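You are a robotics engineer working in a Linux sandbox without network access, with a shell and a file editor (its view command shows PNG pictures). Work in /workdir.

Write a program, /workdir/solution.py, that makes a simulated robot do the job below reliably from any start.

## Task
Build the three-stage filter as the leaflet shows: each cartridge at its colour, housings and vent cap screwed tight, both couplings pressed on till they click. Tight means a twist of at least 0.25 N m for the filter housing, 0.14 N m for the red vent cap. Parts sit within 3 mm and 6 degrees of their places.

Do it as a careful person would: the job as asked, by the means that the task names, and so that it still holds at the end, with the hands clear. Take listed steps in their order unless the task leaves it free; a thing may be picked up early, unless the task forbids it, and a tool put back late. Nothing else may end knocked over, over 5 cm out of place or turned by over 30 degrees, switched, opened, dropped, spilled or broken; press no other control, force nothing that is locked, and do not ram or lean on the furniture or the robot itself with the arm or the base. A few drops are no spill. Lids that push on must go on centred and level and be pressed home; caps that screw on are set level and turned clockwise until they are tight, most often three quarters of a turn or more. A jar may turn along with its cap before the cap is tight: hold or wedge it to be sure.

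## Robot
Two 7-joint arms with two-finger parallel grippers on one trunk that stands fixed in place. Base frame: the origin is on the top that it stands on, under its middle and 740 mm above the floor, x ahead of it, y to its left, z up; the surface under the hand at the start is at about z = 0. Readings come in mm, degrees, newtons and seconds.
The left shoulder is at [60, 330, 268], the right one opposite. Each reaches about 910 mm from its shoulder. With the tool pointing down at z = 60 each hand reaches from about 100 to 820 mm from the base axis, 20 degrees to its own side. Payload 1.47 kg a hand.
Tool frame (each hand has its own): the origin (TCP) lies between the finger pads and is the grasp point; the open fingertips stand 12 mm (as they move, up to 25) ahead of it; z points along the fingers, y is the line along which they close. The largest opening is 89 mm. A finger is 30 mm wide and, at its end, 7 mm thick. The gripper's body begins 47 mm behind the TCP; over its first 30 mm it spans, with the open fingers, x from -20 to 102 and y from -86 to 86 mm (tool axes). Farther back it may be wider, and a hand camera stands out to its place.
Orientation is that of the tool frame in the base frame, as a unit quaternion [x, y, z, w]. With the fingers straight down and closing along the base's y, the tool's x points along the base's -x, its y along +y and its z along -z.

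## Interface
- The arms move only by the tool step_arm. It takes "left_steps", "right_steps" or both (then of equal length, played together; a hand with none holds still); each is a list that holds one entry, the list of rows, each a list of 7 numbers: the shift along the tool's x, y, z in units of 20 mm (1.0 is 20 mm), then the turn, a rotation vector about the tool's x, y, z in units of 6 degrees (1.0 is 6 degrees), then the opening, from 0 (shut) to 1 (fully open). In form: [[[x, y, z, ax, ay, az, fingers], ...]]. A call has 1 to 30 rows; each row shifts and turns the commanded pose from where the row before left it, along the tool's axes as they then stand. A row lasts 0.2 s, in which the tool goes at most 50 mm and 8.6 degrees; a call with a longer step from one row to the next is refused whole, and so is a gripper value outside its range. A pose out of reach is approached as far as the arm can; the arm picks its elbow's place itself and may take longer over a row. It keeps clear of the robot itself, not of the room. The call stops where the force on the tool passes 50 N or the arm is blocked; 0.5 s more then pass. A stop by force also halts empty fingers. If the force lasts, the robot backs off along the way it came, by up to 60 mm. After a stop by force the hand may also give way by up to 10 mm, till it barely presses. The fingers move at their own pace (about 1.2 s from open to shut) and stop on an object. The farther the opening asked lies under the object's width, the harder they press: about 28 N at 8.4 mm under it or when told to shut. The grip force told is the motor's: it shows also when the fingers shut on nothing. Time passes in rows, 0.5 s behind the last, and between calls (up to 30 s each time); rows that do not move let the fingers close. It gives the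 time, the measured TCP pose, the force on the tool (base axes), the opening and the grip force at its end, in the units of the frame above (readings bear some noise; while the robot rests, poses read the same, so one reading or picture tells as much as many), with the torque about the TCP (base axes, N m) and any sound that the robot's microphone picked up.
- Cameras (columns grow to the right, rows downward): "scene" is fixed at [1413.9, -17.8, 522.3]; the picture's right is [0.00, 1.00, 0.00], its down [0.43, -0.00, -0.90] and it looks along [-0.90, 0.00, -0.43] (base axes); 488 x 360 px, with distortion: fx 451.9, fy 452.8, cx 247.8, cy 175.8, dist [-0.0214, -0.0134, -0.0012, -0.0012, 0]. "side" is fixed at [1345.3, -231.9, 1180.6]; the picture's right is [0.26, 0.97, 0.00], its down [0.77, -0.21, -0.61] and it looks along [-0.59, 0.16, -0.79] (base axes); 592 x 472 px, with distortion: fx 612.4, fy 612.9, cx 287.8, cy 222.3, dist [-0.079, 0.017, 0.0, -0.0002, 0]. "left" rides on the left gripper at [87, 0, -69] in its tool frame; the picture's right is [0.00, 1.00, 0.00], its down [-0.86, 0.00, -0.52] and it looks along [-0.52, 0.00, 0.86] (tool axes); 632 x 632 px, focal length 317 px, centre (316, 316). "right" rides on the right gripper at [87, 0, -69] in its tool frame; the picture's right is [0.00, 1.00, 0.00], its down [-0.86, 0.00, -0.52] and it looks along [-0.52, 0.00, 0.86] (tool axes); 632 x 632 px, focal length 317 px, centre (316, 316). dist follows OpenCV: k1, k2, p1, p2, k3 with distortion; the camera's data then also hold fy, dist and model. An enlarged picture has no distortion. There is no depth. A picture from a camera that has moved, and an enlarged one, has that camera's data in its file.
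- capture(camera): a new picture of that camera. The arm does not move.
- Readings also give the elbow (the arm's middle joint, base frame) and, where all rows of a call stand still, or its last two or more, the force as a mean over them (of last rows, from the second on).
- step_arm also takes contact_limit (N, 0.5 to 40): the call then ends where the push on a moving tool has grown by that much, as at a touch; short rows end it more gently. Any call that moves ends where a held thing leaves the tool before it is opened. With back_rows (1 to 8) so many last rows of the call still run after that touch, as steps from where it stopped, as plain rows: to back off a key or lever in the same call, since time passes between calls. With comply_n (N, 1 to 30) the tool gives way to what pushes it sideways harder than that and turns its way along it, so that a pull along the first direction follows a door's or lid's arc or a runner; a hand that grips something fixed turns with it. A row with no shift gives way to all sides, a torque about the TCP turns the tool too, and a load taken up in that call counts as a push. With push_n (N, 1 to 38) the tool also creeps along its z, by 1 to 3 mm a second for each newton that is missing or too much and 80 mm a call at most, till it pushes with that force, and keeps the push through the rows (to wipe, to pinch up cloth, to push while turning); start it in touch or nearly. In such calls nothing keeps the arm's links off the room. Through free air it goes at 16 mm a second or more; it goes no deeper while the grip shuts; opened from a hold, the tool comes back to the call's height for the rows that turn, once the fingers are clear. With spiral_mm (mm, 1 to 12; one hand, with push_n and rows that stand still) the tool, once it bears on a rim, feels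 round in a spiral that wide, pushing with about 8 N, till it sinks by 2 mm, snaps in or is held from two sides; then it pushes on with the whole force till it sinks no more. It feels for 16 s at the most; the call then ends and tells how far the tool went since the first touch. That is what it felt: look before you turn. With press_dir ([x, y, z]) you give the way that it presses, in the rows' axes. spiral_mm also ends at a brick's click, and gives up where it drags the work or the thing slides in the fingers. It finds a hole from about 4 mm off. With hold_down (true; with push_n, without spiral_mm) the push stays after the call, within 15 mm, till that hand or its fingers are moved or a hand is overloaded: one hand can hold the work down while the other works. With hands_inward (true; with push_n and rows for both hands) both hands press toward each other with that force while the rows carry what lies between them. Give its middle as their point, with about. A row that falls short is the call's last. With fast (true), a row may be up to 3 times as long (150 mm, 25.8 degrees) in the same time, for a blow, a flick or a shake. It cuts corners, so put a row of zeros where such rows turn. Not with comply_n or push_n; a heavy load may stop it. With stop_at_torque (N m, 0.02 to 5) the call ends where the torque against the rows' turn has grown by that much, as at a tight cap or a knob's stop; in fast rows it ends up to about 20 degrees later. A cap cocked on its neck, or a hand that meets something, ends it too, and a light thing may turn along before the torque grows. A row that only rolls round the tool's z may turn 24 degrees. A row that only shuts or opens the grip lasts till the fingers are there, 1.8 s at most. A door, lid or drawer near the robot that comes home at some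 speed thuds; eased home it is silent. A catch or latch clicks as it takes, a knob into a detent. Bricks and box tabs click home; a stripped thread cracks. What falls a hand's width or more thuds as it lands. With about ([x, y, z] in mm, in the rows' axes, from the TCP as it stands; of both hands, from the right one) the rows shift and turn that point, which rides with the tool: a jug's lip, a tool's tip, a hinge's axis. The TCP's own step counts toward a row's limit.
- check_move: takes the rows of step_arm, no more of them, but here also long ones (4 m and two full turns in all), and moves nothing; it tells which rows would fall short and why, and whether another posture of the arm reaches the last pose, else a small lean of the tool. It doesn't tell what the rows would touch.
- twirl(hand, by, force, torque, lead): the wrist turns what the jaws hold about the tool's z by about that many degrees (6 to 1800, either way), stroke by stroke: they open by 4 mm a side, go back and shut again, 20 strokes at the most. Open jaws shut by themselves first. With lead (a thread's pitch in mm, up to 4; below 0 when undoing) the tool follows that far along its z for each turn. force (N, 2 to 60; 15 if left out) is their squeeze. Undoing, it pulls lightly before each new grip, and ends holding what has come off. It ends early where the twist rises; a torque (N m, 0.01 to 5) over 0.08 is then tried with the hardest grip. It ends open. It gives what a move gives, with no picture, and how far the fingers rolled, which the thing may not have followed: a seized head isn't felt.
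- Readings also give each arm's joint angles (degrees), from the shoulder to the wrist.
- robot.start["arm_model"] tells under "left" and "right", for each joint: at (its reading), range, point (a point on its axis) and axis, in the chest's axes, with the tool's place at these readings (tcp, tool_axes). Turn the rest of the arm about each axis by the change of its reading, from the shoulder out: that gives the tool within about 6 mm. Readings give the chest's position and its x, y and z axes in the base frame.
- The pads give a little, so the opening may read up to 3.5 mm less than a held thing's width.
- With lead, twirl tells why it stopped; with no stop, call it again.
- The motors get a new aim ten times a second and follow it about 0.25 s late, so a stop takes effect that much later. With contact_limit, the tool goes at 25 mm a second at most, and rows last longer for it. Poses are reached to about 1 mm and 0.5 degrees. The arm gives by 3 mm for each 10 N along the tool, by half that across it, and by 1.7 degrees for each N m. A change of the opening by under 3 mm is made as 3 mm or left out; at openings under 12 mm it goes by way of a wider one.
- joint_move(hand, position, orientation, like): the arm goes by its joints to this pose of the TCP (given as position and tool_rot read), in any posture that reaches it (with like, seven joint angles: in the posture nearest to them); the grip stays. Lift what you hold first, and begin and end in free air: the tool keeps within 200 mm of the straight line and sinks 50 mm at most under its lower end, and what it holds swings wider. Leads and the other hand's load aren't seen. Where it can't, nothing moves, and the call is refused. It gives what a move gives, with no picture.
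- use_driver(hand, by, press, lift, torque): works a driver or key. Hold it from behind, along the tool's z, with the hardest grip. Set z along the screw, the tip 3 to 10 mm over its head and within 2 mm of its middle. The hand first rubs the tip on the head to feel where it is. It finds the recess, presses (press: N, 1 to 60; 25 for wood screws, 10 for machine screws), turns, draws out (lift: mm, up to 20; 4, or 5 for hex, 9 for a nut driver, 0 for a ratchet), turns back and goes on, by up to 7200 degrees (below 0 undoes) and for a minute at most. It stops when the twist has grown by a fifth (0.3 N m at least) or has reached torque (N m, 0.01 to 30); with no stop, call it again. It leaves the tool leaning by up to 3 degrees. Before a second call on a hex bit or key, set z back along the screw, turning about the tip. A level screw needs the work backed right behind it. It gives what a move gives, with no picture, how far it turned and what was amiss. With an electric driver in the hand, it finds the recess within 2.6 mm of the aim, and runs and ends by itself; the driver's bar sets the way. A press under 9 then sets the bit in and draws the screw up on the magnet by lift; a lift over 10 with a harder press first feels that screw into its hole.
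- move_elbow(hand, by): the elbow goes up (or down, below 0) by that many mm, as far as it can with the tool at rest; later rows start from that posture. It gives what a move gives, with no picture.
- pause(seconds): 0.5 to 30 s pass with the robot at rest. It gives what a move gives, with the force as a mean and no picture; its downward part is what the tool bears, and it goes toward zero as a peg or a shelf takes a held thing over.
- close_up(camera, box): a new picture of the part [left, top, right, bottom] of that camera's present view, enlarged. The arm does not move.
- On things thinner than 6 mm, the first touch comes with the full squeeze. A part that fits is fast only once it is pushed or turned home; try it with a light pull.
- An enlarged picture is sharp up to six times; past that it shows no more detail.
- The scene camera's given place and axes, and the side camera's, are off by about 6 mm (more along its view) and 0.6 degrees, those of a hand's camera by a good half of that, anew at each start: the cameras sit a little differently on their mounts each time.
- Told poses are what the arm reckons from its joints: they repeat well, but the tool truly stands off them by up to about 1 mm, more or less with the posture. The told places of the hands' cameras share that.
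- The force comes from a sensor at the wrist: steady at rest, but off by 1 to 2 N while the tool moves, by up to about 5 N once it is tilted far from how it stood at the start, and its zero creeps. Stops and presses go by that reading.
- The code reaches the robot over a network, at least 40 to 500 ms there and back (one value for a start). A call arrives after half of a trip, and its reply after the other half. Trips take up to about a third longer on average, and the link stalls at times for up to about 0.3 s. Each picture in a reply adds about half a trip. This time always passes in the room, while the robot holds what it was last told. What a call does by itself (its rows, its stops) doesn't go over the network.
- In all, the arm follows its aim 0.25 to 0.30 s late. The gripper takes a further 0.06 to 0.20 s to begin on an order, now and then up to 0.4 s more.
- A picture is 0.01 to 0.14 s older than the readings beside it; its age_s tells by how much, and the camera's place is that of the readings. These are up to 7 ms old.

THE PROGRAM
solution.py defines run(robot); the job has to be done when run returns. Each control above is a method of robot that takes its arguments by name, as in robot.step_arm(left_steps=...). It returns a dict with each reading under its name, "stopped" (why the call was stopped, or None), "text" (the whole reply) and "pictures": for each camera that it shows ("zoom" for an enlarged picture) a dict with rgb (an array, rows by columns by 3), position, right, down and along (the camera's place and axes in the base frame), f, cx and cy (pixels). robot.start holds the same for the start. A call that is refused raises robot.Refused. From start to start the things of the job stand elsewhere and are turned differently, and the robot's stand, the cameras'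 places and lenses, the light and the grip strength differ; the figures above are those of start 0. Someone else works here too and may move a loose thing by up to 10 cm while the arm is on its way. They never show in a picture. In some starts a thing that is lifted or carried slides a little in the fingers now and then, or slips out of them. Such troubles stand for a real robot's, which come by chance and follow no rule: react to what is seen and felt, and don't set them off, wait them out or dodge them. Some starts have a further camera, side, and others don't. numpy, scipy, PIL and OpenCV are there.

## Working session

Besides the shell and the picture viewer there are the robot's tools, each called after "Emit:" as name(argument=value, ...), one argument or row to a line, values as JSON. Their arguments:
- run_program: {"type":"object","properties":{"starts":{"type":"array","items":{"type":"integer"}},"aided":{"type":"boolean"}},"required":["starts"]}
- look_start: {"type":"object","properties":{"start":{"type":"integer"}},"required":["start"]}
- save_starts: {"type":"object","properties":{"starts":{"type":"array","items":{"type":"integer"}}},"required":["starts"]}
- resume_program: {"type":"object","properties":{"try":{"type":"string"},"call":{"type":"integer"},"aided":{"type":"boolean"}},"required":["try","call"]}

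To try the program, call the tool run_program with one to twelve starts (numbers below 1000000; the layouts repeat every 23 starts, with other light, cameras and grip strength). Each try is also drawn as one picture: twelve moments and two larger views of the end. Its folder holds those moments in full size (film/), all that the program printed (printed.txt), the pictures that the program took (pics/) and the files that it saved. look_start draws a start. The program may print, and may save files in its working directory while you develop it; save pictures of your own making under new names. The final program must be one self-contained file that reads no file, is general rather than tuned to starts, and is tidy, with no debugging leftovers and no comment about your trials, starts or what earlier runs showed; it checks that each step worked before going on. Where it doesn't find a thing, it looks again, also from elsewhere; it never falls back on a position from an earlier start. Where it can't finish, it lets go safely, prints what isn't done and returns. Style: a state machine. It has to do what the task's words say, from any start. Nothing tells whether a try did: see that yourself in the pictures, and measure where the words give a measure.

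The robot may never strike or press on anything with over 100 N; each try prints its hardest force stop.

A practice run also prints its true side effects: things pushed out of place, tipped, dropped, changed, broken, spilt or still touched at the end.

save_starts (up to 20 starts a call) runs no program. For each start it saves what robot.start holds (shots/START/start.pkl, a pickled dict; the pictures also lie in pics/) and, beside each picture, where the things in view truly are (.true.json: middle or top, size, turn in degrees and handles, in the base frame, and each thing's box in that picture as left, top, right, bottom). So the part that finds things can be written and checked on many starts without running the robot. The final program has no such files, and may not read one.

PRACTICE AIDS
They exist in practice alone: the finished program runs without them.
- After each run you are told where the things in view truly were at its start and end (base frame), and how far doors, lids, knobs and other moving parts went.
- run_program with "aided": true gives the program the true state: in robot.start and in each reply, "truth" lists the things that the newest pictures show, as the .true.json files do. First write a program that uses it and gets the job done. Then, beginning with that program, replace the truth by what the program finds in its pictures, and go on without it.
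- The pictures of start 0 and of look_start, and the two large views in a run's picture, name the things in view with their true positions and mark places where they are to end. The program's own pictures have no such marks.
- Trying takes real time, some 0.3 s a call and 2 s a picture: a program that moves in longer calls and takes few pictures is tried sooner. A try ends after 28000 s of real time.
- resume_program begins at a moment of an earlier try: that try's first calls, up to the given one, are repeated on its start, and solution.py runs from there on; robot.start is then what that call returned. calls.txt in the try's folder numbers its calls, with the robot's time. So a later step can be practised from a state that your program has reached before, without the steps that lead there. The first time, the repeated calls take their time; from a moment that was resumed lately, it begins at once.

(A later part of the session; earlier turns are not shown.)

```bash
cd /workdir && grep -v joint_move runs/086_start190/log.txt | grep -B14 -A14 SETBACK | cut -c1-230
```

```text
    #470 step_arm left [410.5 -10.  161.2] F [ 1.2 -0.7 -0.5] o 70.5  
    #471 twirl left [410.2 -10.1 159.3] F [ 1.5 -0.6  0.2] o 69.9  ['fingers rolled: 360.0', 'strokes: 4'] j7 -59.2 
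    #472 twirl left [410.1 -10.5 157.5] F [ 1.3 -0.7 -0.5] o 69.9  ['fingers rolled: 360.0', 'strokes: 4'] j7 -58.7 
    #473 twirl left [410.2 -10.  155.4] F [ 1.1 -0.6 -0.5] o 69.7 the twist at the wrist rose to the torque asked for ['fingers rolled: 321.0', 'strokes: 5'] j7 0.9 
    #474 step_arm left [410.2 -10.  155.4] F [ 1.2 -0.5 -0.3] o 69.7  
    #475 step_arm left [410.1  -9.8 251. ] F [ 1.1 -0.7 -0.5] o 69.7  
check call 475 t=980 cpu=69 wall=892 housing
    #479 step_arm right [ 433.8 -117.8  162.6] F [-0.4 -0.1  1. ] o 88.9  
  040_check housing ok=True sc=0.56 at [409.8  -9.2  95.6] tilt 0.6 moved [-0.9  0.7 -0.4] 0.6 err [-0.2  0.8 -0.4] ttilt 0
choose call 481 t=989 cpu=69 wall=898 
  plan housing left slant 45 stop None 1s
fetch call 481 t=989 cpu=70 wall=898 housing
    #485 step_arm left [813.4 138.6 128.3] F [ 2.1 -0.7 -0.3] o 72.3  
  041_fetch housing ok=False sc=-0.01 at [826.6 117.2  28.5] tilt 90.0 moved [0. 0. 0.] 0.0 err [95.6 27.2 -0.5] ttilt 90
SETBACK the housing isn't where it was
recover call 488 t=999 cpu=70 wall=906 housing
    #489 step_arm left [813.4 138.6 128.3] F [ 2.2 -0.6 -0.5] o 82.4  
    #490 step_arm left [813.2 138.8 223.7] F [ 1.9 -1.  -0.8] o 82.4  
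choose call 490 t=1005 cpu=70 wall=909 
inspect call 490 t=1005 cpu=70 wall=909 housing
    #503 step_arm left [809.  220.8 155.3] F [ 1.7 -0.8  0.1] o 88.4  
  042_inspect housing ok=True sc=0.59 at [731.3  89.8  28.5] tilt 90.0 moved [-0.2 -0.2  0. ] 0.1 err [ 0.3 -0.2 -0.5] ttilt 90
  uneven 0.018 at 67 deg
choose call 508 t=1030 cpu=71 wall=927 
  plan housing left slant 45 stop None 1s
fetch call 508 t=1030 cpu=72 wall=928 housing
    #512 step_arm left [740.7 115.8 129.6] F [ 2.2 -1.2  0.8] o 72.3  
  043_fetch housing ok=True sc=0.57 at [731.5  89.3  28.5] tilt 90.0 moved [-0.3 -1.2  0. ] 0.5 err [ 0.5 -0.7 -0.5] ttilt 90
    #516 step_arm left [740.  114.1 129.9] F [ 2.6 -1.5  0.8] o 72.3  
--
choose call 615 t=1396 cpu=80 wall=1229 
inspect call 615 t=1396 cpu=80 wall=1229 green coupling
  050_inspect green coupling ok=True sc=0.55 at [169.8 220.4  12.5] tilt 90.0 moved [-0.   0.1  0. ] 0.3 err [ 0.8  0.4 -0.5] ttilt 90
choose call 627 t=1413 cpu=82 wall=1242 
  plan blue coupling left slant 130 stop [ 240.  -180.    12.5] 3s
fetch call 627 t=1413 cpu=86 wall=1245 blue coupling
    #634 step_arm left [218.2 -35.1 126.4] F [ 1.6 -0.4 -2.2] o 41.1  
  051_fetch blue coupling ok=True sc=0.63 at [234.3 -19.   12.5] tilt 90.0 moved [ 0.2 -0.2  0. ] 0.0 err [ 0.3 -0.  -0.5] ttilt 90
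    #638 step_arm left [217.7 -35.9 126.5] F [ 1.9 -0.5 -2.5] o 41.1  
    #639 step_arm left [217.7 -35.8  39.5] F [ 2.1 -0.4 -2.2] o 41.1  
    #640 step_arm left [217.9 -35.8  30.6] F [ 1.6 -0.7 -2.4] o 41.1  
    #641 step_arm left [217.9 -35.8  30.5] F [ 1.7 -0.8 -2.4] o 24.7  
    #642 step_arm left [217.4 -35.8 125.8] F [ 2.  -0.9 -2.8] o 24.7  
set_aside call 642 t=1442 cpu=86 wall=1264 blue coupling
SETBACK no arm can put the blue coupling down
recover call 642 t=1442 cpu=86 wall=1264 blue coupling
    #643 step_arm left [217.9 -35.6 221.5] F [ 1.9 -0.6 -2.7] o 24.7  
put_back call 643 t=1447 cpu=86 wall=1267 blue coupling
let_down call 643 t=1447 cpu=86 wall=1268 blue coupling
    #644 step_arm left [217.9 -35.6 176.2] F [ 1.7 -0.3 -2.2] o 24.7  
    #645 step_arm left [218.2 -35.9 131.7] F [ 2.5 -0.6 -2.6] o 24.7  
    #646 step_arm left [217.8 -35.7  86.4] F [ 1.9 -0.7 -2.5] o 24.7  
    #647 step_arm left [217.4 -36.2  42. ] F [ 2.1 -0.4 -2.6] o 24.7  
    #648 step_arm left [217.3 -35.7  30.4] F [ 1.8 -0.5 -1.6] o 24.7 stopped in row 10 (left hand): the force on the tool changed by as much as was asked; the commanded pose now lies on the row's line, as far along as the tool got
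    #649 step_arm left [217.3 -35.7  30.3] F [ 2.  -0.5 -2. ] o 34.8  
    #650 step_arm left [217.7 -35.9 125.6] F [ 1.9 -0.2 -2.6] o 34.8  
choose call 650 t=1479 cpu=86 wall=1292 
inspect call 650 t=1479 cpu=86 wall=1292 blue coupling
    #665 step_arm left [ 294.9 -104.7  139.1] F [ 1.8 -1.4 -1. ] o 88.9  
```

```bash
cd /workdir && ls runs/086_start191 | head -20; ls runs/086_start191/film; grep -E "#(55[0-9]|56[0-9]|57[0-9]|58[89]|59[0-9]) " runs/086_start191/log.txt | cut -c1-200; sed -n '568,577p' runs/086_start191/calls.txt | cut -c1-300
```

```text
calib.pkl
calls.txt
d_001_inspect.jpg
d_002_fetch.jpg
d_003_set_on_seat.jpg
d_004_check.jpg
d_005_tip_ring.jpg
d_006_fetch_ring.jpg
d_007_set_ring.jpg
d_008_set_ring.jpg
d_009_check.jpg
d_010_tip_ring.jpg
d_011_fetch_ring.jpg
d_012_set_ring.jpg
d_013_set_ring.jpg
d_014_check.jpg
d_015_tip_ring.jpg
d_016_fetch_ring.jpg
d_017_set_ring.jpg
d_018_set_ring.jpg
00_0s.png
01_34s.png
02_90s.png
03_172s.png
04_293s.png
05_406s.png
06_559s.png
07_782s.png
08_1023s.png
09_1264s.png
10_1522s.png
11_1734s.png
    #553 step_arm left [542.9  44.8 228.3] F [-4.6 -1.   1.6] o 53.5  
    #554 step_arm left [543.   44.5 212.5] F [-4.4 -0.7  1.7] o 53.5  
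    #555 step_arm left [543.4  44.2 177.1] F [-4.5 -1.   1.7] o 53.5  
    #556 step_arm left [543.1  44.4 140.9] F [-4.3 -0.8  1.8] o 53.5  
    #557 step_arm left [542.5  43.8 119.2] F [-4.5 -1.2  2.9] o 54.0 stopped in row 20 (left hand): the force on the tool changed by as much as was asked; the commanded pose now lies on the row's line
    #558 step_arm left [542.3  43.9 119. ] F [-9.1  3.2 10.8] o 53.5  
    #559 step_arm left [542.3  44.  119.1] F [-5.  -0.7  5.3] o 53.5  
    #560 step_arm left [542.2  44.  119.1] F [-4.4 -1.2  3. ] o 53.5  
    #561 step_arm left [542.2  44.  118.9] F [-4.5 -0.8  2.1] o 63.1  
    #562 step_arm left [541.4  44.1 246. ] F [-4.8 -1.   2. ] o 63.1  
    #563 joint_move left [   9.   22.   11.   87.   40.   93. -106.] [485.  14. 298.]
    #564 joint_move left [ 32.  18.  -1.  94.   0.  69. -89.] [541.  39. 231.]
    #565 step_arm left [540.7  39.4 231.6] F [-0.8 -0.1 -0.1] o 71.3  
    #567 step_arm left [540.5  38.1 231.5] F [-1.   0.  -0.4] o 71.3  
    #568 step_arm left [539.9  37.9 168.9] F [-1.2 -0.3  0. ] o 71.3  
    #569 step_arm left [540.   38.2 160.4] F [-1.1 -0.2  0.2] o 71.3  
    #570 twirl left [539.9  39.2 159.2] F [-0.9  0.2 -0.2] o 70.1  ['fingers rolled: 360.0', 'strokes: 3'] j7 -84.5 
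    #571 twirl left [543.8  42.8 163. ] F [-1.6  0.4 -0.3] o 70.1 the arm was blocked (forearm on something outside); the commanded pose is now the measured one ['fingers rolled: 100.0', 'strokes: 2']
    #572 step_arm left [543.1  42.3 162.3] F [-1.1  0.   0.1] o 70.1  
    #573 step_arm left [542.7  42.6 257. ] F [-1.3  0.1  0.2] o 70.1  
    #574 step_arm left [542.7  42.7 256.9] F [-1.2  0.   0.1] o 79.9  
    #575 step_arm left [543.5  42.4 274.9] F [-0.9  0.1  0. ] o 79.9 stopped in row 5 (left hand): the arm was blocked (upper arm on something outside); the commanded pose is now the measured one 
    #576 joint_move left [ -20.   40.   74.   77.  -49.  104. -117.] [572. 148. 290.]
    #577 joint_move left [-20.   7.  37.  71. -25.  97. -58.] [570. 308. 483.]
    #578 joint_move left [-20. -25.   0.  65.   0.  90.   0.] [363. 440. 768.]
    #579 joint_move right [  5.   4.   1.  78.  23.  84. -37.] [ 579. -188.  479.]
    #589 joint_move right [  4.   4.   2.  79.  23.  84. -37.] [ 579. -188.  479.] OFF [ 5.3 -0.2 -5.7  0.   0.6  0.2 -0.3]
    #590 joint_move right [  0. -25.   0.  65.   0.  90.   0.] [ 382. -330.  768.]
    #591 joint_move left [ 32.  18.  -1.  94.   0.  69. -14.] [541.  39. 231.]
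    #592 step_arm left [540.7  39.  231.3] F [-1.2  0.1 -0.3] o 70.8  
    #594 step_arm left [540.2  38.  231. ] F [-1.5 -0.2 -0.2] o 70.8  
    #595 step_arm left [539.5  38.6 168.5] F [-1.3 -0.1  0. ] o 70.8  
    #596 step_arm left [540.6  38.2 169.9] F [-1.5  0.  -0.3] o 70.8  
    #597 step_arm left [540.1  38.3 161.4] F [-1.8 -0.2  0.2] o 70.8  
    #598 twirl left [540.1  38.9 159.6] F [-1.3 -0.1  0.2] o 70.3  ['fingers rolled: 360.0', 'strokes: 4'] j7 -12.3 
    #599 twirl left [539.8  38.6 157.1] F [-1.2 -0.1  0. ] o 70.1 the twist at the wrist rose to the torque asked for ['fingers rolled: 254.0', 'strokes: 4'] j7 -42.7 
568 1329.1 s step_arm
569 1330.6 s step_arm
570 1360.0 s twirl
571 1373.5 s twirl
572 1374.4 s step_arm
573 1376.7 s step_arm
574 1378.0 s step_arm
575 1379.7 s step_arm
576 1382.1 s joint_move
577 1384.2 s joint_move
```

```bash
cd /workdir && cat src/g_plan.py
```

```text
# ---------------------------------------------------------------- planning

HOVER = 95.0
SIGHT = np.array([-np.sin(np.radians(15)), 0.0, np.cos(np.radians(15))])
YAWS = np.arange(0, 360, 15)
RING_LEAN = 18.0
RING_WALL = 22.9
ROLL_END = -10.0
# Yaws of the hand off its line of reach, each with a roll. Turned far aside, it reaches farthest with its outer finger.
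ROLL_ATTITUDES = [(0, 0), (0, 90), (30, 0), (-30, 0), (40, 50), (-40, -50), (50, 40), (-50, -40)]
BOARD_SHIFT = 32.0

Reach = namedtuple("Reach", "cost arm posture poses opening")
Reach.__doc__ = """A posture that an arm travels to, and the poses that it then goes through straight."""

Transfer = namedtuple("Transfer", "cost hold pick stop")
Transfer.__doc__ = """How a part is taken, and the spot where it is put down on its way, if any."""


def cheapest(plans):
    return min(filter(None, plans), key=lambda plan: plan.cost, default=None)


def descent(pose, height):
    """Poses from that height straight down to a pose."""
    return [pose.shifted(UP * z) for z in np.linspace(height, 0, int(height / 45) + 2)]


def from_above(spot, tips, opening, yaw):
    """The upright tool over a spot, with its fingertips at a height and closing along a bearing."""
    return Pose(level(spot) + UP * (tips + fingertip(opening)), frame(-UP, heading(yaw)))


def viewing(eye, target, yaw):
    """The tool's pose with its camera at the eye and the target well clear of the fingers."""
    axes = frame(target - eye, heading(yaw)) @ frame(SIGHT, [0, 1, 0]).T
    return Pose(eye - axes @ LENS, axes)


def is_lying(pose):
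    return abs(pose.axes[2, 2]) < 0.7


def spins(pose):
    """A round part's pose, spun about its axis to each side that a hand may come from, with costs."""
    axis = pose.axes[:, 2]
    if not is_lying(pose):
        return [(0.0, Pose(pose.at, frame(axis, heading(yaw)))) for yaw in YAWS]
    axes = frame(axis, np.cross(axis, UP))
    return [(abs(roll) / 25, Pose(pose.at, axes @ turn(UP, roll))) for roll in (0, -12, 12, -22, 22, -32, 32)]


def tipping(centre, toward, side):
    """Poses that pinch a ring lightly from outside, roll it, and leave it leaning on its peg."""
    pinch = from_above(centre + 0.6 * toward, PEG_TOP - 8.5, 58, bearing(side * toward))
    pivot = level(pinch.at) + 25 * toward + (PEG_TOP - 4) * UP
    rolled = pinch.turned(turn(np.cross(UP, toward), 13), pivot).shifted(0.8 * UP)
    leaning = rolled.shifted(10 * toward - 2.5 * UP)
    return [pinch, rolled, leaning, leaning.shifted(HOVER * UP)]


def ring_wall(pose, out):
    """The middle of what the fingers span when they take a ring's wall on the side that a level direction shows."""
    axis = pose.axes[:, 2]
    return pose.at + RING_WALL * unit(out - UP * (out @ axis) / axis[2])


def leaning_out(tool):
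    """Tips a tool that holds a ring (in the ring's frame) outward, so that its inner finger gets past a spigot."""
    out = unit(level(tool.at))
    lean = np.clip(RING_LEAN + 1 + np.degrees(np.arcsin(tool.axes[:, 2] @ out)), 0, RING_LEAN)
    return tool.turned(turn(np.cross(UP, out), lean), RING_WALL * out)


class Planner:
    def __init__(self, scene, arms):
        self.scene, self.arms = scene, arms

    def other(self, arm):
        return self.arms[1 - self.arms.index(arm)]

    @staticmethod
    def best_reach(arm, options, balls, solids, opening, near=None):
        """The cheapest of the options, each a cost with poses, that an arm can go through."""
        lowest = [min(poses, key=lambda pose: pose.at[2]) for _, poses in options]
        hands = np.array([pose.place(balls[:, :3]) for pose in lowest])
        room = clearance(hands, balls[:, 3], [solid for solid in solids if solid is not TABLE], 18.0)
        own_room = clearance(hands, balls[:, 3], PEDESTAL_ZONES + MAST, 24.0)
        costs = np.array([cost for cost, _ in options]) + (18 - room) / 8 + (24 - own_room) / 5
        usable = np.min([room, own_room, (hands[..., 2] - balls[:, 3]).min(1)], 0) > LEAST_GAP
        best = None
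        for i in np.argsort(costs):
            if best and best.cost < costs[i] + 0.6:
                break
            found = usable[i] and arm.posture_for(options[i][1], balls, solids, near)
            if found and (not best or costs[i] + found[1] < best.cost):
                best = Reach(costs[i] + found[1], arm, found[0], options[i][1], opening)
        return best

    def either_arm(self, options, balls, solids, opening, arms=None):
        return cheapest(self.best_reach(arm, options, balls, solids, opening, arm.joints)
                        for arm in arms or self.arms)

    def viewpoint(self, target, distance, thing=None, shun=(), arms=None, slant=25, axis=UP):
        """A reach from which a hand's camera sees a point: best at that slant to the axis, and from
        another side, and rolled another way, than in the views to shun."""
        screens = MAST + PEDESTALS + [s for t in self.scene.things if t is not thing for s in t.shape]
        options = []
        for slope, yaw in itertools.product((8, 25, 40, 52), range(0, 360, 45)):
            eye = target + distance * turn(heading(yaw), slope) @ UP
            rays = target + grid([-15, 15], [-15, 15], [5]) - eye
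            seen_at = min(angle(eye - target, axis), angle(target - eye, axis))
            cost = 4 * (ray_lengths(eye, rays, screens) < 1).mean() + ((seen_at - slant) / 15) ** 2
            cost += sum(max(50 - angle(eye - target, view.told.at - target), 0) / 12 for view in shun)
            for roll in (0, -70, 70, 180):
                tool = viewing(eye, target, yaw + roll)
                likeness = sum(max(120 - angle(tool.axes[:, 1], view.told.axes[:, 0]), 0) / 60 for view in shun)
                options.append((cost + likeness + abs(roll) / 200, [tool]))
        balls = hand_balls(FULL_OPENING) + [0, 0, 0, 20]
        return self.either_arm(options, balls, self.scene.solids(), FULL_OPENING, arms)

    def pick(self, arm, part, pose, hold):
        """A reach that takes a part at a pose. Where the table is in the way, the fingers reach less deep."""
        solids = self.scene.solids(part)
        for extra, play in ((0, 16), (1, 8)):
            balls, options = np.vstack([hand_balls(hold.width), hand_balls(hold.width + play)]), []
            for cost, spun in spins(pose):
                tool = spun.then(hold.tool)
                lowest = (tool.place(balls[:, :3])[:, 2] - balls[:, 3]).min()
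                back = np.clip((2 - lowest) / max(-tool.axes[2, 2], 0.1), 0, hold.spare)
                options.append((cost + extra + back / 12, descent(tool.backed(back), HOVER)))
            reach = self.best_reach(arm, options, balls, solids, hold.width + play)
            if reach:
                return reach
        return None

    def place(self, arm, part, goals, hold, height):
        """A reach that lowers a part from a height to one of the goals, each a cost with a pose."""
        options = [(cost, descent(goal.then(hold.tool), height)) for cost, goal in goals]
        balls = np.vstack([hand_balls(hold.width), hand_balls(hold.width + 10)])
        return self.best_reach(arm, options, balls, self.scene.solids(part), hold.width + 10)

    def mounting(self, arm, part, seat, hold):
        goals = spins(self.scene.seat_pose(seat, seat.rests))
        return self.place(arm, part, goals, hold, seat.meets - seat.rests + 40)

    def holds(self, kind):
        """Each arm with each way to hold a part, and its cost."""
        return [(rank / 6, arm, hold) for rank, hold in enumerate(kind.holds) for arm in self.arms]

    def direct(self, part, pose, seat, mountings):
        """The cheapest way to take a part at a pose and mount it in one go."""
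        best = None
        for i, (cost, arm, hold) in enumerate(self.holds(part.kind)):
            if best and best.cost < cost + 2:
                break
            if i not in mountings:
                mountings[i] = self.mounting(arm, part, seat, hold)
            pick = mountings[i] and self.pick(arm, part, pose, hold)
            best = cheapest([best, pick and Transfer(cost + pick.cost + mountings[i].cost, hold, pick, None)])
        return best

    def free_spots(self, part):
        """Free places among the things on the table, the handiest first."""
        known = [thing.pose.at[:2] for thing in self.scene.things if thing.pose]
        hull = cv2.convexHull(np.float32(known + [arm.linkage.shoulder[:2] for arm in self.arms]))
        cells = grid(np.arange(0, 800, 20), np.arange(-600, 600, 20), [30.0])
        cells = cells[[cv2.pointPolygonTest(hull, tuple(cell[:2]), True) > -10 for cell in cells]]
        solids = [solid for solid in self.scene.solids(part) if solid is not TABLE] + PEDESTALS
        room = clearance(cells[:, None], np.zeros(1), solids, 130.0)
        spans = np.array([length(level(cells - arm.linkage.shoulder)) for arm in self.arms])
        costs = np.where(room > part.kind.height / 2 + 20, np.abs(spans - 450).max(0) / 5 - room, np.inf)
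        spots = []
        while len(spots) < 5 and costs.min() < np.inf:
            spots.append(level(cells[costs.argmin()]))
            costs[length(cells - cells[costs.argmin()]) < 90] = np.inf
        return spots

    def stops(self, arm, part, spot, hold):
        """Poses in which an arm can put a part down at a spot: standing, or lying this way or that."""
        kind = part.kind
        choices = [spins(Pose(spot + UP * kind.height / 2, np.eye(3)))]
        if kind is not RING:
            choices += [spins(Pose(spot + UP * kind.radius, frame(heading(yaw))))[:3] for yaw in range(0, 360, 45)]
        reaches = [self.place(arm, part, goals, hold, HOVER) for goals in choices]
        reaches = sorted(filter(None, reaches), key=lambda reach: reach.cost)
        return [reach.poses[-1].then(hold.tool.inverse()) for reach in reaches]

    def staged(self, part, pose, seat, mountings):
        """A way to take a part at a pose to a free spot, from where it can be mounted."""
        picks = [(cost, hold, self.pick(arm, part, pose, hold)) for cost, arm, hold in self.holds(part.kind)]
        picks = sorted([entry for entry in picks if entry[2]], key=lambda entry: entry[0] / 3 + entry[2].cost)
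        for spot, (_, hold, pick) in itertools.product(self.free_spots(part), picks[:4]):
            for stop in self.stops(pick.arm, part, spot, hold)[:4]:
                if self.direct(part, stop, seat, mountings):
                    return Transfer(pick.cost, hold, pick, stop)
        return None

    def next_transfer(self, pairs):
        """The first of the pairs of part and seat that can be done, with its transfer."""
        mountings = {seat: {} for _, seat in pairs}
        for way, (part, seat) in itertools.product((self.direct, self.staged), pairs):
            transfer = way(part, part.pose, seat, mountings[seat])
            if transfer:
                return part, seat, transfer
        return None

    def past_leaflet(self, plan, subject):
        """Makes a plan that keeps as far from the leaflet as it can."""
        for margin in LEAFLET_MARGINS:
            self.scene.leaflet.keep_off(margin)
            found = plan(subject)
            if found:
                return found
        return None

    def rolling(self, part):
        """A reach that sets a fingertip on a lying part, past its top, and rolls it toward the arm."""
        axis, radius, reaches = part.pose.axes[:, 2], part.kind.radius, []
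        opening = 0.52 * part.kind.height
        balls, own, solids = hand_balls(opening), part.kind.balls(), self.scene.solids(part)
        tips = balls[balls[:, 2] > 0, :3]
        for arm in self.arms:
            home = unit(level(arm.linkage.shoulder - part.pose.at))
            back = unit(home - axis * (home @ axis))
            rolled = part.pose.shifted(radius * back + 3 * UP).place(own[:, :3])
            if back @ home < 0.5 or clearance(rolled[None], own[:, 3], solids + PEDESTALS)[0] < 0:
                continue
            over, options = np.cross(back, UP), []
            for past, along, tilt, (yaw, roll), flip in itertools.product(
                    (25, 15), (0.2, -0.45, 0.45), (50, 68, 76), ROLL_ATTITUDES, (0, 180)):
                normal, side = turn(over, past) @ UP, heading(bearing(home) + 90 + yaw)
                axes = frame(turn(side, tilt) @ -UP, side) @ turn(UP, roll + flip)
                touch = part.pose.place([0, 0, along * part.kind.height]) + radius * normal
                tool = Pose(touch - axes @ tips[(tips @ axes.T @ normal).argmin()], axes)
                stroke = turn(over, (past + ROLL_END) / 4) @ back * 2 * radius * np.radians(past - ROLL_END)
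                cost = 4 * (1 - back @ home) - past / 10 + 3 * abs(along) + abs(roll) / 90
                if clearance(tool.place(balls[:, :3])[None], balls[:, 3], part.shape)[0] > -1:
                    options.append((cost, descent(tool, 50) + [tool.shifted(stroke)]))
            reaches.append(self.best_reach(arm, options, balls, solids, opening))
        return cheapest(reaches)

    def span(self, spot):
        """How far a spot lies from the nearer shoulder."""
        return min(length(level(spot - arm.linkage.shoulder)) for arm in self.arms)

    def pulling(self, board, rings, distance):
        """A reach that takes the board across its width and pulls its rings away from the pedestals."""
        solids, options = self.scene.solids(board, *rings), []
        outline = board.pose.place(grid(np.linspace(-125, 125, 11), [-35, 35], [6]))
        for way, along, flip in itertools.product(distance * heading(YAWS), (-105, 0, 105), (90, 270)):
            gap = clearance((outline + way)[None], np.zeros(len(outline)), solids + PEDESTALS)[0]
            gain = min(self.span(ring.pose.at + way) for ring in rings)
            grip = from_above(board.pose.place([along, 0, 0]), 2, 70, bearing(board.pose.axes[:, 0]) + flip)
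            options.append((50 * (gap < 3) - gain / 3, descent(grip, HOVER) + [grip.shifted(way)]))
        return self.either_arm(options, np.vstack([hand_balls(70), hand_balls(82)]), solids, 82)

    def tip(self, ring):
        """A reach that tips a ring up on its peg, best along the board."""
        along = bearing(self.scene.board.pose.axes[:, 0])
        options = []
        for yaw, side in itertools.product(YAWS, (1, -1)):
            pinch, *rest = tipping(ring.pose.at, heading(along + yaw), side)
            options.append((2.0 if yaw % 180 else 0.0, descent(pinch, HOVER) + rest))
        balls = np.vstack([hand_balls(55), hand_balls(64)])
        return self.either_arm(options, balls, self.scene.solids(ring, self.scene.board), 66)

    def pick_ring(self, ring):
        """A reach that takes a ring by its wall, where the fingers get deepest."""
        high, slope, options = bearing(-ring.pose.axes[:, 2]), angle(ring.pose.axes[:, 2], UP), []
        for yaw, flip, depth in itertools.product(YAWS, (0, 180), (6, 4, 2, 0.5, -1)):
            wall = ring_wall(ring.pose, heading(high + yaw))
            tool = from_above(wall, wall[2] - depth, 12, high + yaw + flip)
            options.append((min(yaw, 360 - yaw) * slope / 150 - depth / 2, descent(tool, HOVER)))
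        balls = np.vstack([hand_balls(12), hand_balls(24)])
        return self.either_arm(options, balls, self.scene.solids(ring), 24)

    def mounting_ring(self, arm, ring, seat, tool):
        goals = spins(self.scene.seat_pose(seat, BOSS_TOP + 3))
        options = [(cost, descent(goal.then(tool), HOVER)) for cost, goal in goals]
        balls = hand_balls(16)
        above = balls[:, 2] < -10
        return self.best_reach(arm, options, balls[above], self.scene.solids(ring), 16)

    def over_seat(self, part, tips, width, opening, sweep=(), yaws=YAWS):
        """A reach with the upright tool over a mounted part, from which the hand can roll through a sweep."""
        spot = self.scene.seat_pose(part.seat, 0).at
        balls = np.vstack([hand_balls(width), hand_balls(opening)])
        for lean, hover in ((0, 70), (0, 45), (1.5, 45), (3, 45)):
            reaches = []
            for arm in self.arms:
                tilt = turn(unit(np.cross(spot - arm.linkage.shoulder, UP)), lean)
                options = []
                for yaw in yaws:
                    poses = [from_above(spot, tips, width, yaw - roll).turned(tilt, spot + UP * tips)
                             for roll in (0, *sweep)]
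                    options.append((0.0, descent(poses[0], hover) + poses[1:]))
                reaches.append(self.best_reach(arm, options, balls, self.scene.solids(part), opening, arm.joints))
            if any(reaches):
                return cheapest(reaches)
        return None

    def folded(self, arm):
        """Free postures with the arm drawn in and its hand high."""
        postures = np.array([[swing, -25, 0, 65, 0, 90, 0] for swing in range(-160, 161, 20)], float)
        return postures[arm.gaps(postures, hand_balls(FULL_OPENING), self.scene.solids()) > TRAVEL_GAP]

    def parking(self, arm, way, work):
        """A folded posture for an arm that clears the other one's postures at work and, less
        urgently, those on its way there; None if it may stay."""
        linkage, balls, busy = self.other(arm).linkage, hand_balls(FULL_OPENING), np.vstack([work, way])
        tool, (links, radii) = linkage.tool(busy), linkage.link_balls(busy)
        points = np.concatenate([tool.at[:, None] + balls[:, :3] @ np.swapaxes(tool.axes, 1, 2), links], 1)
        postures = np.vstack([arm.joints, self.folded(arm)])
        room = np.array([clearance(points, np.r_[balls[:, 3], radii], arm.linkage.solids(joints), 90.0)
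                         for joints in postures])
        at_work = np.minimum(room[:, :len(work)].min(1), 40)
        costs = length(postures - arm.joints) / 15 + np.maximum(postures[:, 0], 0) / 10
        costs[0] = 0
        best = (3 * at_work + room.min(1) - costs).argmax()
        return postures[best] if best else None
```

```bash
cd /workdir && cat src/b_robot.py src/c_arm.py
```

```text
# ---------------------------------------------------------------- the robot's build

UPPER_ARM = np.array([52.5, 0.0, 293.0])
FOREARM = np.array([-77.5, 0.0, 342.5])
WRIST_TO_TCP = np.array([-76.0, 0.0, 246.8])
TOOL_FLIP = np.diag([-1.0, -1.0, 1.0])
JOINT_LOW = np.array([-172, -113, -172, 3, -172, -85, -172.0])
JOINT_HIGH = np.array([172, 115, 172, 176, 172, 150, 172.0])
JOINT_WEIGHT = np.array([1.0, 1.0, 0.8, 0.8, 0.6, 0.6, 0.4])
FULL_OPENING = 89.0
LEAST_GAP, TRAVEL_GAP, ROOM = 1.5, 25.0, 30.0

WORLD = Pose(np.zeros(3), np.eye(3))
TABLE = box(WORLD, [-3000, -3000, -500], [3000, 3000, 0])
MAST = [
    cylinder([0, 0, 0], [0, 0, 45], 47),
    cylinder([0, 0, 45], [0, 0, 100], 40),
    box(WORLD, [-80, -27, 85], [75, 27, 107]),
    cylinder([-77, 0, 85], [-77, 0, 124], 33),
    capsule([-3, 0, 100], [-186, 0, 800], 20),
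    capsule([-170, 0, 850], [-170, 0, 1100], 100),
]
PEDESTALS = [
    solid
    for y in (-330, 330)
    for solid in (cylinder([60, y, 0], [60, y, 14], 66), cylinder([60, y, 0], [60, y, 200], 50),
                  capsule([60, y, 220], [60, y, 275], 57), box(WORLD, [-55, y - 35, 0], [60, y + 35, 90]))
]
PEDESTAL_ZONES = [solid.moved(WORLD, 11.0) for solid in PEDESTALS]


def about_z(a):
    c, s, o = np.cos(a), np.sin(a), np.zeros_like(a)
    return np.stack([c, -s, o, s, c, o, o, o, o + 1], -1).reshape(a.shape + (3, 3))


def about_y(a):
    c, s, o = np.cos(a), np.sin(a), np.zeros_like(a)
    return np.stack([c, o, s, o, o + 1, o, -s, o, c], -1).reshape(a.shape + (3, 3))


def fingertip(opening):
    """How far the fingertips stand ahead of the TCP."""
    return np.sqrt(55.0**2 - (opening / 2 - 8.9) ** 2) - 30.0


def hand_balls(opening):
    """The hand as balls in the tool frame, one to a row: x, y, z, radius."""
    y, tip = opening / 2, fingertip(opening)
    across = np.linspace(-15.5, 15.5, 5)
    pivot = np.array([0, y + 11, tip - 45, 9])
    corner = np.array([0, np.interp(opening, [0, 25, 57, 89], [47, 57, 70, 80]),
                       np.interp(opening, [0, 25, 57, 89], [-46, -49, -57, -71]), 10])
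    side = np.vstack([
        grid(across, [y, y + 7], tip - np.array([0, 7, 15, 26, 38]), [0]),
        grid([-7.8, 0, 7.8], [y + 16], tip - np.array([7, 14, 23, 33]), [0]),
        np.linspace(pivot, corner, 5),
        np.linspace(corner, [0, 50, -85, 12], 4)[1:],
        np.linspace([0, y + 3, tip - 50, 14], [0, 22, -70, 15], 3),
        grid([-12, 12], [13, 38], [-62], [15]),
        grid([0], [22], [-85, -108, -130], [35]),
    ])
    middle = np.array([
        [92, 0, -83, 22], [70, 0, -95, 14], [50, 0, -108, 16], [-42, 0, -100, 25],
        [0, 0, -165, 45], [0, 0, -205, 45], [0, 0, -250, 48],
    ])
    return np.vstack([side, side * [1, -1, 1, 1], middle])


class Linkage:
    """Kinematics of one arm. Joint angles come in rows, so that many are handled at once."""

    def __init__(self, side):
        flip = -1 if side == "left" else 1
        self.shoulder = np.array([60.0, -330.0 * flip, 268.0])
        self.sign = np.array([flip, 1, flip, 1, flip, 1, flip])

    def chain(self, joints):
        """The axes after each joint, and the places of elbow, wrist and TCP."""
        angles = np.radians(joints * self.sign)
        axes = [about_z(angles[..., 0])]
        for i in range(1, 7):
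            axes.append(axes[-1] @ (about_y if i % 2 else about_z)(angles[..., i]))
        elbow = self.shoulder + axes[2] @ UPPER_ARM
        wrist = elbow + axes[3] @ FOREARM
        return axes, elbow, wrist, wrist + axes[5] @ WRIST_TO_TCP

    def tool(self, joints):
        axes, _, _, tcp = self.chain(joints)
        return Pose(tcp, axes[6] @ TOOL_FLIP)

    def jacobian(self, joints):
        """The TCP's speed (in units of 300 mm) and turn rate for each joint's rate."""
        axes, elbow, wrist, tcp = self.chain(joints)
        pivots = [self.shoulder] * 3 + [elbow, wrist, wrist, tcp]
        columns = []
        for i, pivot in enumerate(pivots):
            axis = axes[i][..., 1 if i % 2 else 2] * self.sign[i]
            columns.append(np.concatenate([np.cross(axis, tcp - pivot) / 300, axis], -1))
        return np.stack(columns, -1)

    def follow(self, joints, goal):
        """The postures that a short straight move leads to, and which of them arrive."""
        for _ in range(6):
            now = self.tool(joints)
            swing = np.radians(turn_vector(goal.axes @ np.swapaxes(now.axes, -1, -2)))
            error = np.concatenate([(goal.at - now.at) / 300, swing], -1)
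            if length(error).max() < 0.001:
                break
            jacobian = self.jacobian(joints)
            back = np.swapaxes(jacobian, -1, -2)
            step = back @ np.linalg.solve(jacobian @ back + 1e-4 * np.eye(6), error[..., None])
            joints = joints + np.clip(np.degrees(step[..., 0]), -20, 20)
        return joints, (length(error) < 0.001) & self.allowed(joints)

    @staticmethod
    def allowed(joints):
        return ((joints > JOINT_LOW) & (joints < JOINT_HIGH)).all(-1)

    def postures(self, goal):
        """Postures that reach a pose: those for each whole degree of the last joint."""
        a7 = np.radians(np.arange(JOINT_LOW[6], JOINT_HIGH[6]))
        hand = goal.axes @ TOOL_FLIP @ about_z(-a7)
        reach = np.einsum("nji,nj->ni", hand, goal.at - hand @ WRIST_TO_TCP - self.shoulder)
        upper, fore = length(UPPER_ARM), length(FOREARM)
        bend = (length(reach) ** 2 - upper**2 - fore**2) / (2 * upper * fore)
        a4 = (np.arccos(np.clip(bend, -1, 1)) + np.arctan2(UPPER_ARM[0], UPPER_ARM[2])
              - np.arctan2(FOREARM[0], FOREARM[2]))
        arm = about_y(-a4) @ UPPER_ARM + FOREARM
        sine = -reach[:, 1] / arm[:, 0]
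        good = (np.abs(bend) < 0.998) & (np.abs(sine) < 1)
        a7, hand, reach, a4, arm, sine = (v[good] for v in (a7, hand, reach, a4, arm, sine))
        found = []
        for a5 in (np.arcsin(sine), np.pi - np.arcsin(sine)):
            a6 = np.arctan2(arm[:, 0] * np.cos(a5), arm[:, 2]) - np.arctan2(reach[:, 0], reach[:, 2])
            m = hand @ about_y(-a6) @ about_z(-a5) @ about_y(-a4)
            for k in (1, -1):
                found.append(np.stack([
                    np.arctan2(k * m[:, 1, 2], k * m[:, 0, 2]), k * np.arccos(np.clip(m[:, 2, 2], -1, 1)),
                    np.arctan2(k * m[:, 2, 1], -k * m[:, 2, 0]), a4, a5, a6, a7], 1))
        middle = (JOINT_LOW + JOINT_HIGH) / 2
        joints = (np.degrees(np.vstack(found)) * self.sign - middle + 180) % 360 - 180 + middle
        return joints[self.allowed(joints)]

    def strain(self, joints):
        """How awkward postures are: elbow low, arm twisted, joints near their ends."""
        elbow = self.chain(joints)[1]
        room = np.minimum(joints - JOINT_LOW, JOINT_HIGH - joints)
        twist = np.abs(joints[..., 2]) + np.abs(joints[..., 4]) + np.maximum(np.abs(joints[..., 0]) - 90, 0)
        return (570 - elbow[..., 2]) / 200 + twist / 120 + (np.maximum(22 - room, 0) ** 2).sum(-1) / 300

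    def link_balls(self, joints):
        """Upper arm, forearm and wrist as balls: their middles for each posture, and their radii."""
        axes, elbow, wrist, _ = self.chain(joints)
        side = 72.0 * self.sign[0]
        middles = [self.shoulder + axes[1] @ spot
                   for spot in ([0, side, 0], [0, side, 55], [0, side, 105], [0, 0, 135], [0, 0, 200])]
        middles.append(elbow)
        middles += [wrist - axes[3] @ [0, 0, back] for back in (300.0, 240.0, 180.0, 120.0, 60.0, 0.0)]
        middles.append(wrist + axes[5] @ [-40.0, 0, 0])
        return np.stack(middles, -2), np.array([58, 58, 58, 64, 70, 95, 70, 55, 52, 58, 70, 70, 55.0])

    def solids(self, joints):
        """The arm as an obstacle for the other one."""
        tool = self.tool(joints)
        links = [Solid(Pose(middle, np.eye(3)), np.zeros(3), skin=radius + 4)
                 for middle, radius in zip(*self.link_balls(joints))]
        return links + [capsule(tool.place([0, 0, -60]), tool.place([0, 0, -200]), 115)]


# ---------------------------------------------------------------- moving an arm

class Arm:
    """One arm with its hand: readings, straight moves and paths round obstacles."""

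    def __init__(self, robot, side, readings):
        self.robot, self.side, self.readings = robot, side, readings
        self.linkage, self.bias = Linkage(side), np.zeros(len(LIKELY_BIAS))
        self.aim, self.asked, self.trail = self.pose, FULL_OPENING, [self.joints]
        self.load, self.has_clicked, self.refused = np.zeros((0, 4)), False, []
        self.random = np.random.default_rng(0)
        first = View(readings["pictures"][side], self.bias, [])
        self.lens, self.focal, self.picture_size = self.pose.inverse().then(first.told), first.focal, first.size

    @property
    def pose(self):
        axes = Rotation.from_quat(self.readings[self.side + "_tool_rot"]).as_matrix()
        return Pose(self.readings[self.side + "_position"] + self.bias[6:], axes)

    @property
    def joints(self):
        return np.array(self.readings[self.side + "_joint angles"])

    @property
    def opening(self):
        return self.readings[self.side + "_opening"]

    @property
    def is_empty(self):
        return self.opening < 3

    @property
    def force(self):
        return np.array(self.readings[self.side + "_contact_force"])

    def call(self, control, **arguments):
        try:
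            reply = getattr(self.robot, control)(**arguments)
        except self.robot.Refused as refusal:
            raise Refusal(f"{control} was refused: {refusal}")
        self.readings.update(reply)
        self.has_clicked |= "heard: snap" in reply["text"]
        if len(self.load) and self.is_empty:
            raise Setback(f"what the {self.side} hand held has slipped out")
        return reply

    def play(self, rows, **options):
        """Plays rows; returns why they were stopped, or None."""
        for first in range(0, len(rows), 30):
            part = [[float(v) for v in row] + [self.asked / FULL_OPENING] for row in rows[first:first + 30]]
            reply = self.call("step_arm", **{self.side + "_steps": [part]}, **options)
            if reply["stopped"] or "out of reach" in reply["text"]:
                self.aim = self.pose
                return reply["stopped"] or "out of reach"
        return None

    def glide(self, goal, pace=20.0, slides=3, **options):
        """Goes straight to a pose, pace mm to a row; returns why it was stopped, or None."""
        start, rows = self.aim, []
        shift, swing = goal.at - start.at, turn_vector(start.axes.T @ goal.axes)
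        count = int(max(length(shift) / pace, length(swing) / min(pace, 7.0))) + 1
        for i in range(1, count + 1):
            # Rows count to two decimals; each makes up for the rounding of the one before.
            step = self.aim.inverse().then(start.toward(goal, i / count))
            rows.append(np.round(np.r_[step.at / 20, turn_vector(step.axes) / 6], 2))
            self.aim = self.aim.then(Pose(20 * rows[-1][:3], turn(rows[-1][3:], 6)))
        stopped = self.play(rows, **options)
        if slides and self.was_mere_slide(stopped):
            return self.glide(goal, pace, slides - 1, **options)
        if stopped and "lies on the row's line" in stopped and length(shift) > 0.5:
            self.aim = start.toward(goal, (self.pose.at - start.at) @ shift / (shift @ shift))
        return stopped

    def try_out(self, poses):
        """Asks the robot whether it would go straight through the poses."""
        steps = [a.inverse().then(b) for a, b in zip([self.aim] + poses, poses)]
        rows = [[*map(float, step.at / 20), *map(float, turn_vector(step.axes) / 6), self.asked / FULL_OPENING]
                for step in steps]
        short = self.call("check_move", **{self.side + "_steps": [rows]}).get(self.side + " hand would fall short")
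        if short:
            raise Refusal(f"the {self.side} hand would fall short: {short}")

    def was_mere_slide(self, stopped):
        """Whether a move was stopped for a lost load that is still between the fingers."""
        if "left the tool" not in (stopped or ""):
            return False
        self.call("pause", seconds=1.0)
        return not self.is_empty

    def go(self, goal, pace=20.0, **options):
        stopped = self.glide(goal, pace, **options)
        if stopped:
            raise Setback(f"the {self.side} hand was stopped: {stopped}")

    def settle(self, goal, pace=10.0, **options):
        """Goes to a pose close by, making up for it if the arm is off by more than it scatters."""
        self.go(goal, pace, **options)
        miss = self.pose.at - goal.at
        if length(miss) > 0.9:
            self.aim = goal.shifted(0.8 * miss)
            self.go(goal)

    def rise(self, height, pace=12.0):
        """Goes up by a height, or as far as the arm reaches."""
        stopped = self.glide(self.aim.shifted(UP * height), pace)
        if stopped and stopped != "out of reach":
            raise Setback(f"the {self.side} hand was stopped: {stopped}")

    def feel_in(self, force):
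        """Presses what the hand holds down while feeling round for its seat."""
        self.play([np.zeros(6)] * 2, push_n=force, spiral_mm=6, press_dir=(-UP @ self.aim.axes).tolist())
        self.aim = self.pose

    def press(self, force, zero):
        """Pushes down, giving way sideways, until there is a click or that force. Returns the way made."""
        top = self.pose.at[2]
        for _ in range(45):
            load = self.force - zero
            if self.has_clicked or load[2] > force or top - self.pose.at[2] > 14:
                break
            if self.glide(self.aim.shifted(np.clip(0.2 * level(load), -0.8, 0.8) - 1.5 * UP)):
                break
        return top - self.pose.at[2]

    def ease_off(self, zero):
        """Gives way until the hand bears on nothing, so that it can open without a jerk."""
        for _ in range(12):
            load = self.force - zero
            if max(load[2], length(level(load))) < 2.5:
                break
            self.go(self.aim.shifted(np.clip(0.2 * level(load), -2, 2) + np.clip(0.35 * load[2], 0, 6) * UP))

    def look(self, target=None, span=None):
        """A view from the hand's camera: all of it, or enlarged to a span round a target."""
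        self.call("pause", seconds=0.5)
        if target is None:
            picture = self.call("capture", camera=self.side)["pictures"][self.side]
        else:
            local = self.pose.then(self.lens).local(target)
            half = np.clip(self.focal * span / 2 / max(local[2], 1), 55, self.picture_size.min() / 2)
            middle = self.picture_size / 2 + self.focal * local[:2] / max(local[2], 1)
            middle = np.clip(middle, half, self.picture_size - half)
            part = [int(v) for v in (*(middle - half), *(middle + half))]
            picture = self.call("close_up", camera=self.side, box=part)["pictures"]["zoom"]
        return View(picture, self.bias, hand_solids(self.pose, self.opening) + MAST + PEDESTALS)

    def jaws(self, opening):
        self.asked = float(np.clip(opening, 0, FULL_OPENING))
        self.play([np.zeros(6)])

    def swing(self, joints, splits=3):
        """Goes by the joints to a posture close by; in two halves if the whole is refused."""
        goal = self.linkage.tool(joints)
        order = dict(hand=self.side, position=goal.at.tolist(), like=joints.tolist(),
                     orientation=Rotation.from_matrix(goal.axes).as_quat().tolist())
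        try:
            stopped = self.call("joint_move", **order)["stopped"]
        except Refusal:
            if not splits:
                if self.glide(goal.shifted(self.bias[6:]), contact_limit=8):
                    raise
                return
            for half in ((self.joints + joints) / 2, joints):
                self.swing(half, splits - 1)
            return
        if self.was_mere_slide(stopped):
            stopped = self.call("joint_move", **order)["stopped"]
        self.aim = self.pose if stopped else goal.shifted(self.bias[6:])
        if stopped:
            raise Setback(f"the {self.side} arm was stopped: {stopped}")

    def link_gaps(self, joints, balls, solids):
        """For each posture, the least gap from the links to the solids and to the hand's balls."""
        links, radii = self.linkage.link_balls(joints)
        tool = self.linkage.tool(joints)
        upper_arm = (links[:, :7] - tool.at[:, None]) @ tool.axes
        own = length(balls[:, None, :3] - upper_arm[:, None]) - balls[:, 3, None] - radii[:7]
        tall = [solid for solid in solids if solid.top > (links[..., 2] - radii).min() - ROOM]
        return np.min([own.min((1, 2)), clearance(links, radii, tall, ROOM),
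                       clearance(links, radii + 10, MAST, ROOM),
                       clearance(links[:, 8:], radii[8:], PEDESTALS, ROOM)], 0)

    def gaps(self, joints, balls, solids):
        """For each posture, the least gap that the arm and the hand's balls leave."""
        tool = self.linkage.tool(joints)
        points = tool.at[:, None] + balls[:, :3] @ np.swapaxes(tool.axes, 1, 2)
        hand_gaps = clearance(points, balls[:, 3], solids + PEDESTAL_ZONES, ROOM)
        return np.minimum(hand_gaps, self.link_gaps(joints, balls, solids))

    def travel(self, goal, *groups):
        """Goes by the joints to a posture, on a path that keeps away from groups of solids.
        Near its ends it may come as close to a group as that end is."""
        balls = np.vstack([hand_balls(self.opening), self.load])
        ends = np.array([self.joints, goal])
        end_gaps = [self.gaps(ends, balls, solids) for solids in groups]

        def is_free(a, b):
            way = np.linspace(a, b, int(length((b - a) * JOINT_WEIGHT) / 2) + 2)
            from_ends = length((way[:, None] - ends) * JOINT_WEIGHT)
            needs = [np.minimum((gaps - 2 + 0.3 * from_ends).min(1), margin) for gaps in end_gaps]
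            return all((self.gaps(way[i::4], balls, solids) > needed[i::4]).all()
                       for i in range(min(4, len(way))) for solids, needed in zip(groups, needs))

        # The arm keeps closer to short strides, so they may pass closer.
        for margin, stride in ((TRAVEL_GAP, 40), (TRAVEL_GAP / 2, 15)):
            path = self.find_path(ends[0], goal, is_free)
            if path:
                break
        else:
            raise Refusal(f"the {self.side} arm finds no free path")
        self.trail = [ends[0]]
        for a, b in zip(path, path[1:]):
            count = int(np.abs((b - a) * JOINT_WEIGHT).max() / stride) + 1
            for joints in np.linspace(a, b, count + 1)[1:]:
                self.swing(joints)
                self.trail.append(joints)

    def find_path(self, start, goal, is_free):
        """Grows paths from both ends through random postures, some near the way it came, until two of them meet."""
        if is_free(start, goal):
            return [start, goal]
        trees, found = ([[start]], [[goal]]), []
        for attempt in range(600):
            if found and attempt > 60 or len(found) > 4:
                break
            ours, theirs = trees[attempt % 2], trees[1 - attempt % 2]
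            spot, scatter = start + (goal - start) * self.random.random(), 4 + attempt / 8
            if attempt > 60 and attempt % 3 == 0:
                spot, scatter = self.random.choice(self.trail), 8
            raised = self.linkage.tool(spot).shifted(UP * self.random.uniform(0, 250))
            spot = self.linkage.follow(spot, raised)[0] + self.random.normal(0, scatter, 7)
            spot = np.clip(spot, JOINT_LOW + 3, JOINT_HIGH - 3)
            branch = min(ours, key=lambda path: length((path[-1] - spot) * JOINT_WEIGHT))
            steps = (branch[-1] + part * (spot - branch[-1]) for part in (1, 0.4, 0.15))
            spot = next((step for step in steps if is_free(branch[-1], step)), None)
            if spot is None:
                continue
            ours.append(branch + [spot])
            for other in (theirs[0], min(theirs, key=lambda path: length((path[-1] - spot) * JOINT_WEIGHT))):
                if is_free(spot, other[-1]):
                    path = ours[-1] + other[::-1]
                    found.append(path[::-1] if attempt % 2 else path)
                    break
        path = min(found, key=lambda path: length(np.diff(path, axis=0) * JOINT_WEIGHT).sum(), default=[])
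        for i in range(len(path) - 2, 0, -1):
            if is_free(path[i - 1], path[i + 1]):
                del path[i]
        return path

    def posture_for(self, poses, balls, solids, near=None):
        """The easiest posture at the first pose from which straight moves lead through the
        others, with its cost; None if there is none."""
        if any(length(poses[0].at - pose.at) < 20 and length(turn_vector(pose.axes.T @ poses[0].axes)) < 12
               for pose in self.refused):
            return None
        starts = self.linkage.postures(poses[0])
        hands = np.array([pose.place(balls[:, :3]) for pose in poses])
        if not len(starts) or clearance(hands, balls[:, 3], solids + PEDESTAL_ZONES, ROOM).min() < LEAST_GAP:
            return None
        cost = self.linkage.strain(starts)
        if near is not None:
            cost = cost + length((starts - near) * JOINT_WEIGHT) / 150
        order = np.argsort(cost)
        order = np.r_[order[:24:4], order[24::12]][:20]
        starts, cost = starts[order], cost[order]
        joints = starts
        for pose in poses:
            joints, good = self.linkage.follow(joints, pose)
            good &= self.link_gaps(joints, balls, solids) > LEAST_GAP
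            if not good.any():
                return None
            starts, cost, joints = starts[good], cost[good], joints[good]
        return starts[0], cost[0]
```

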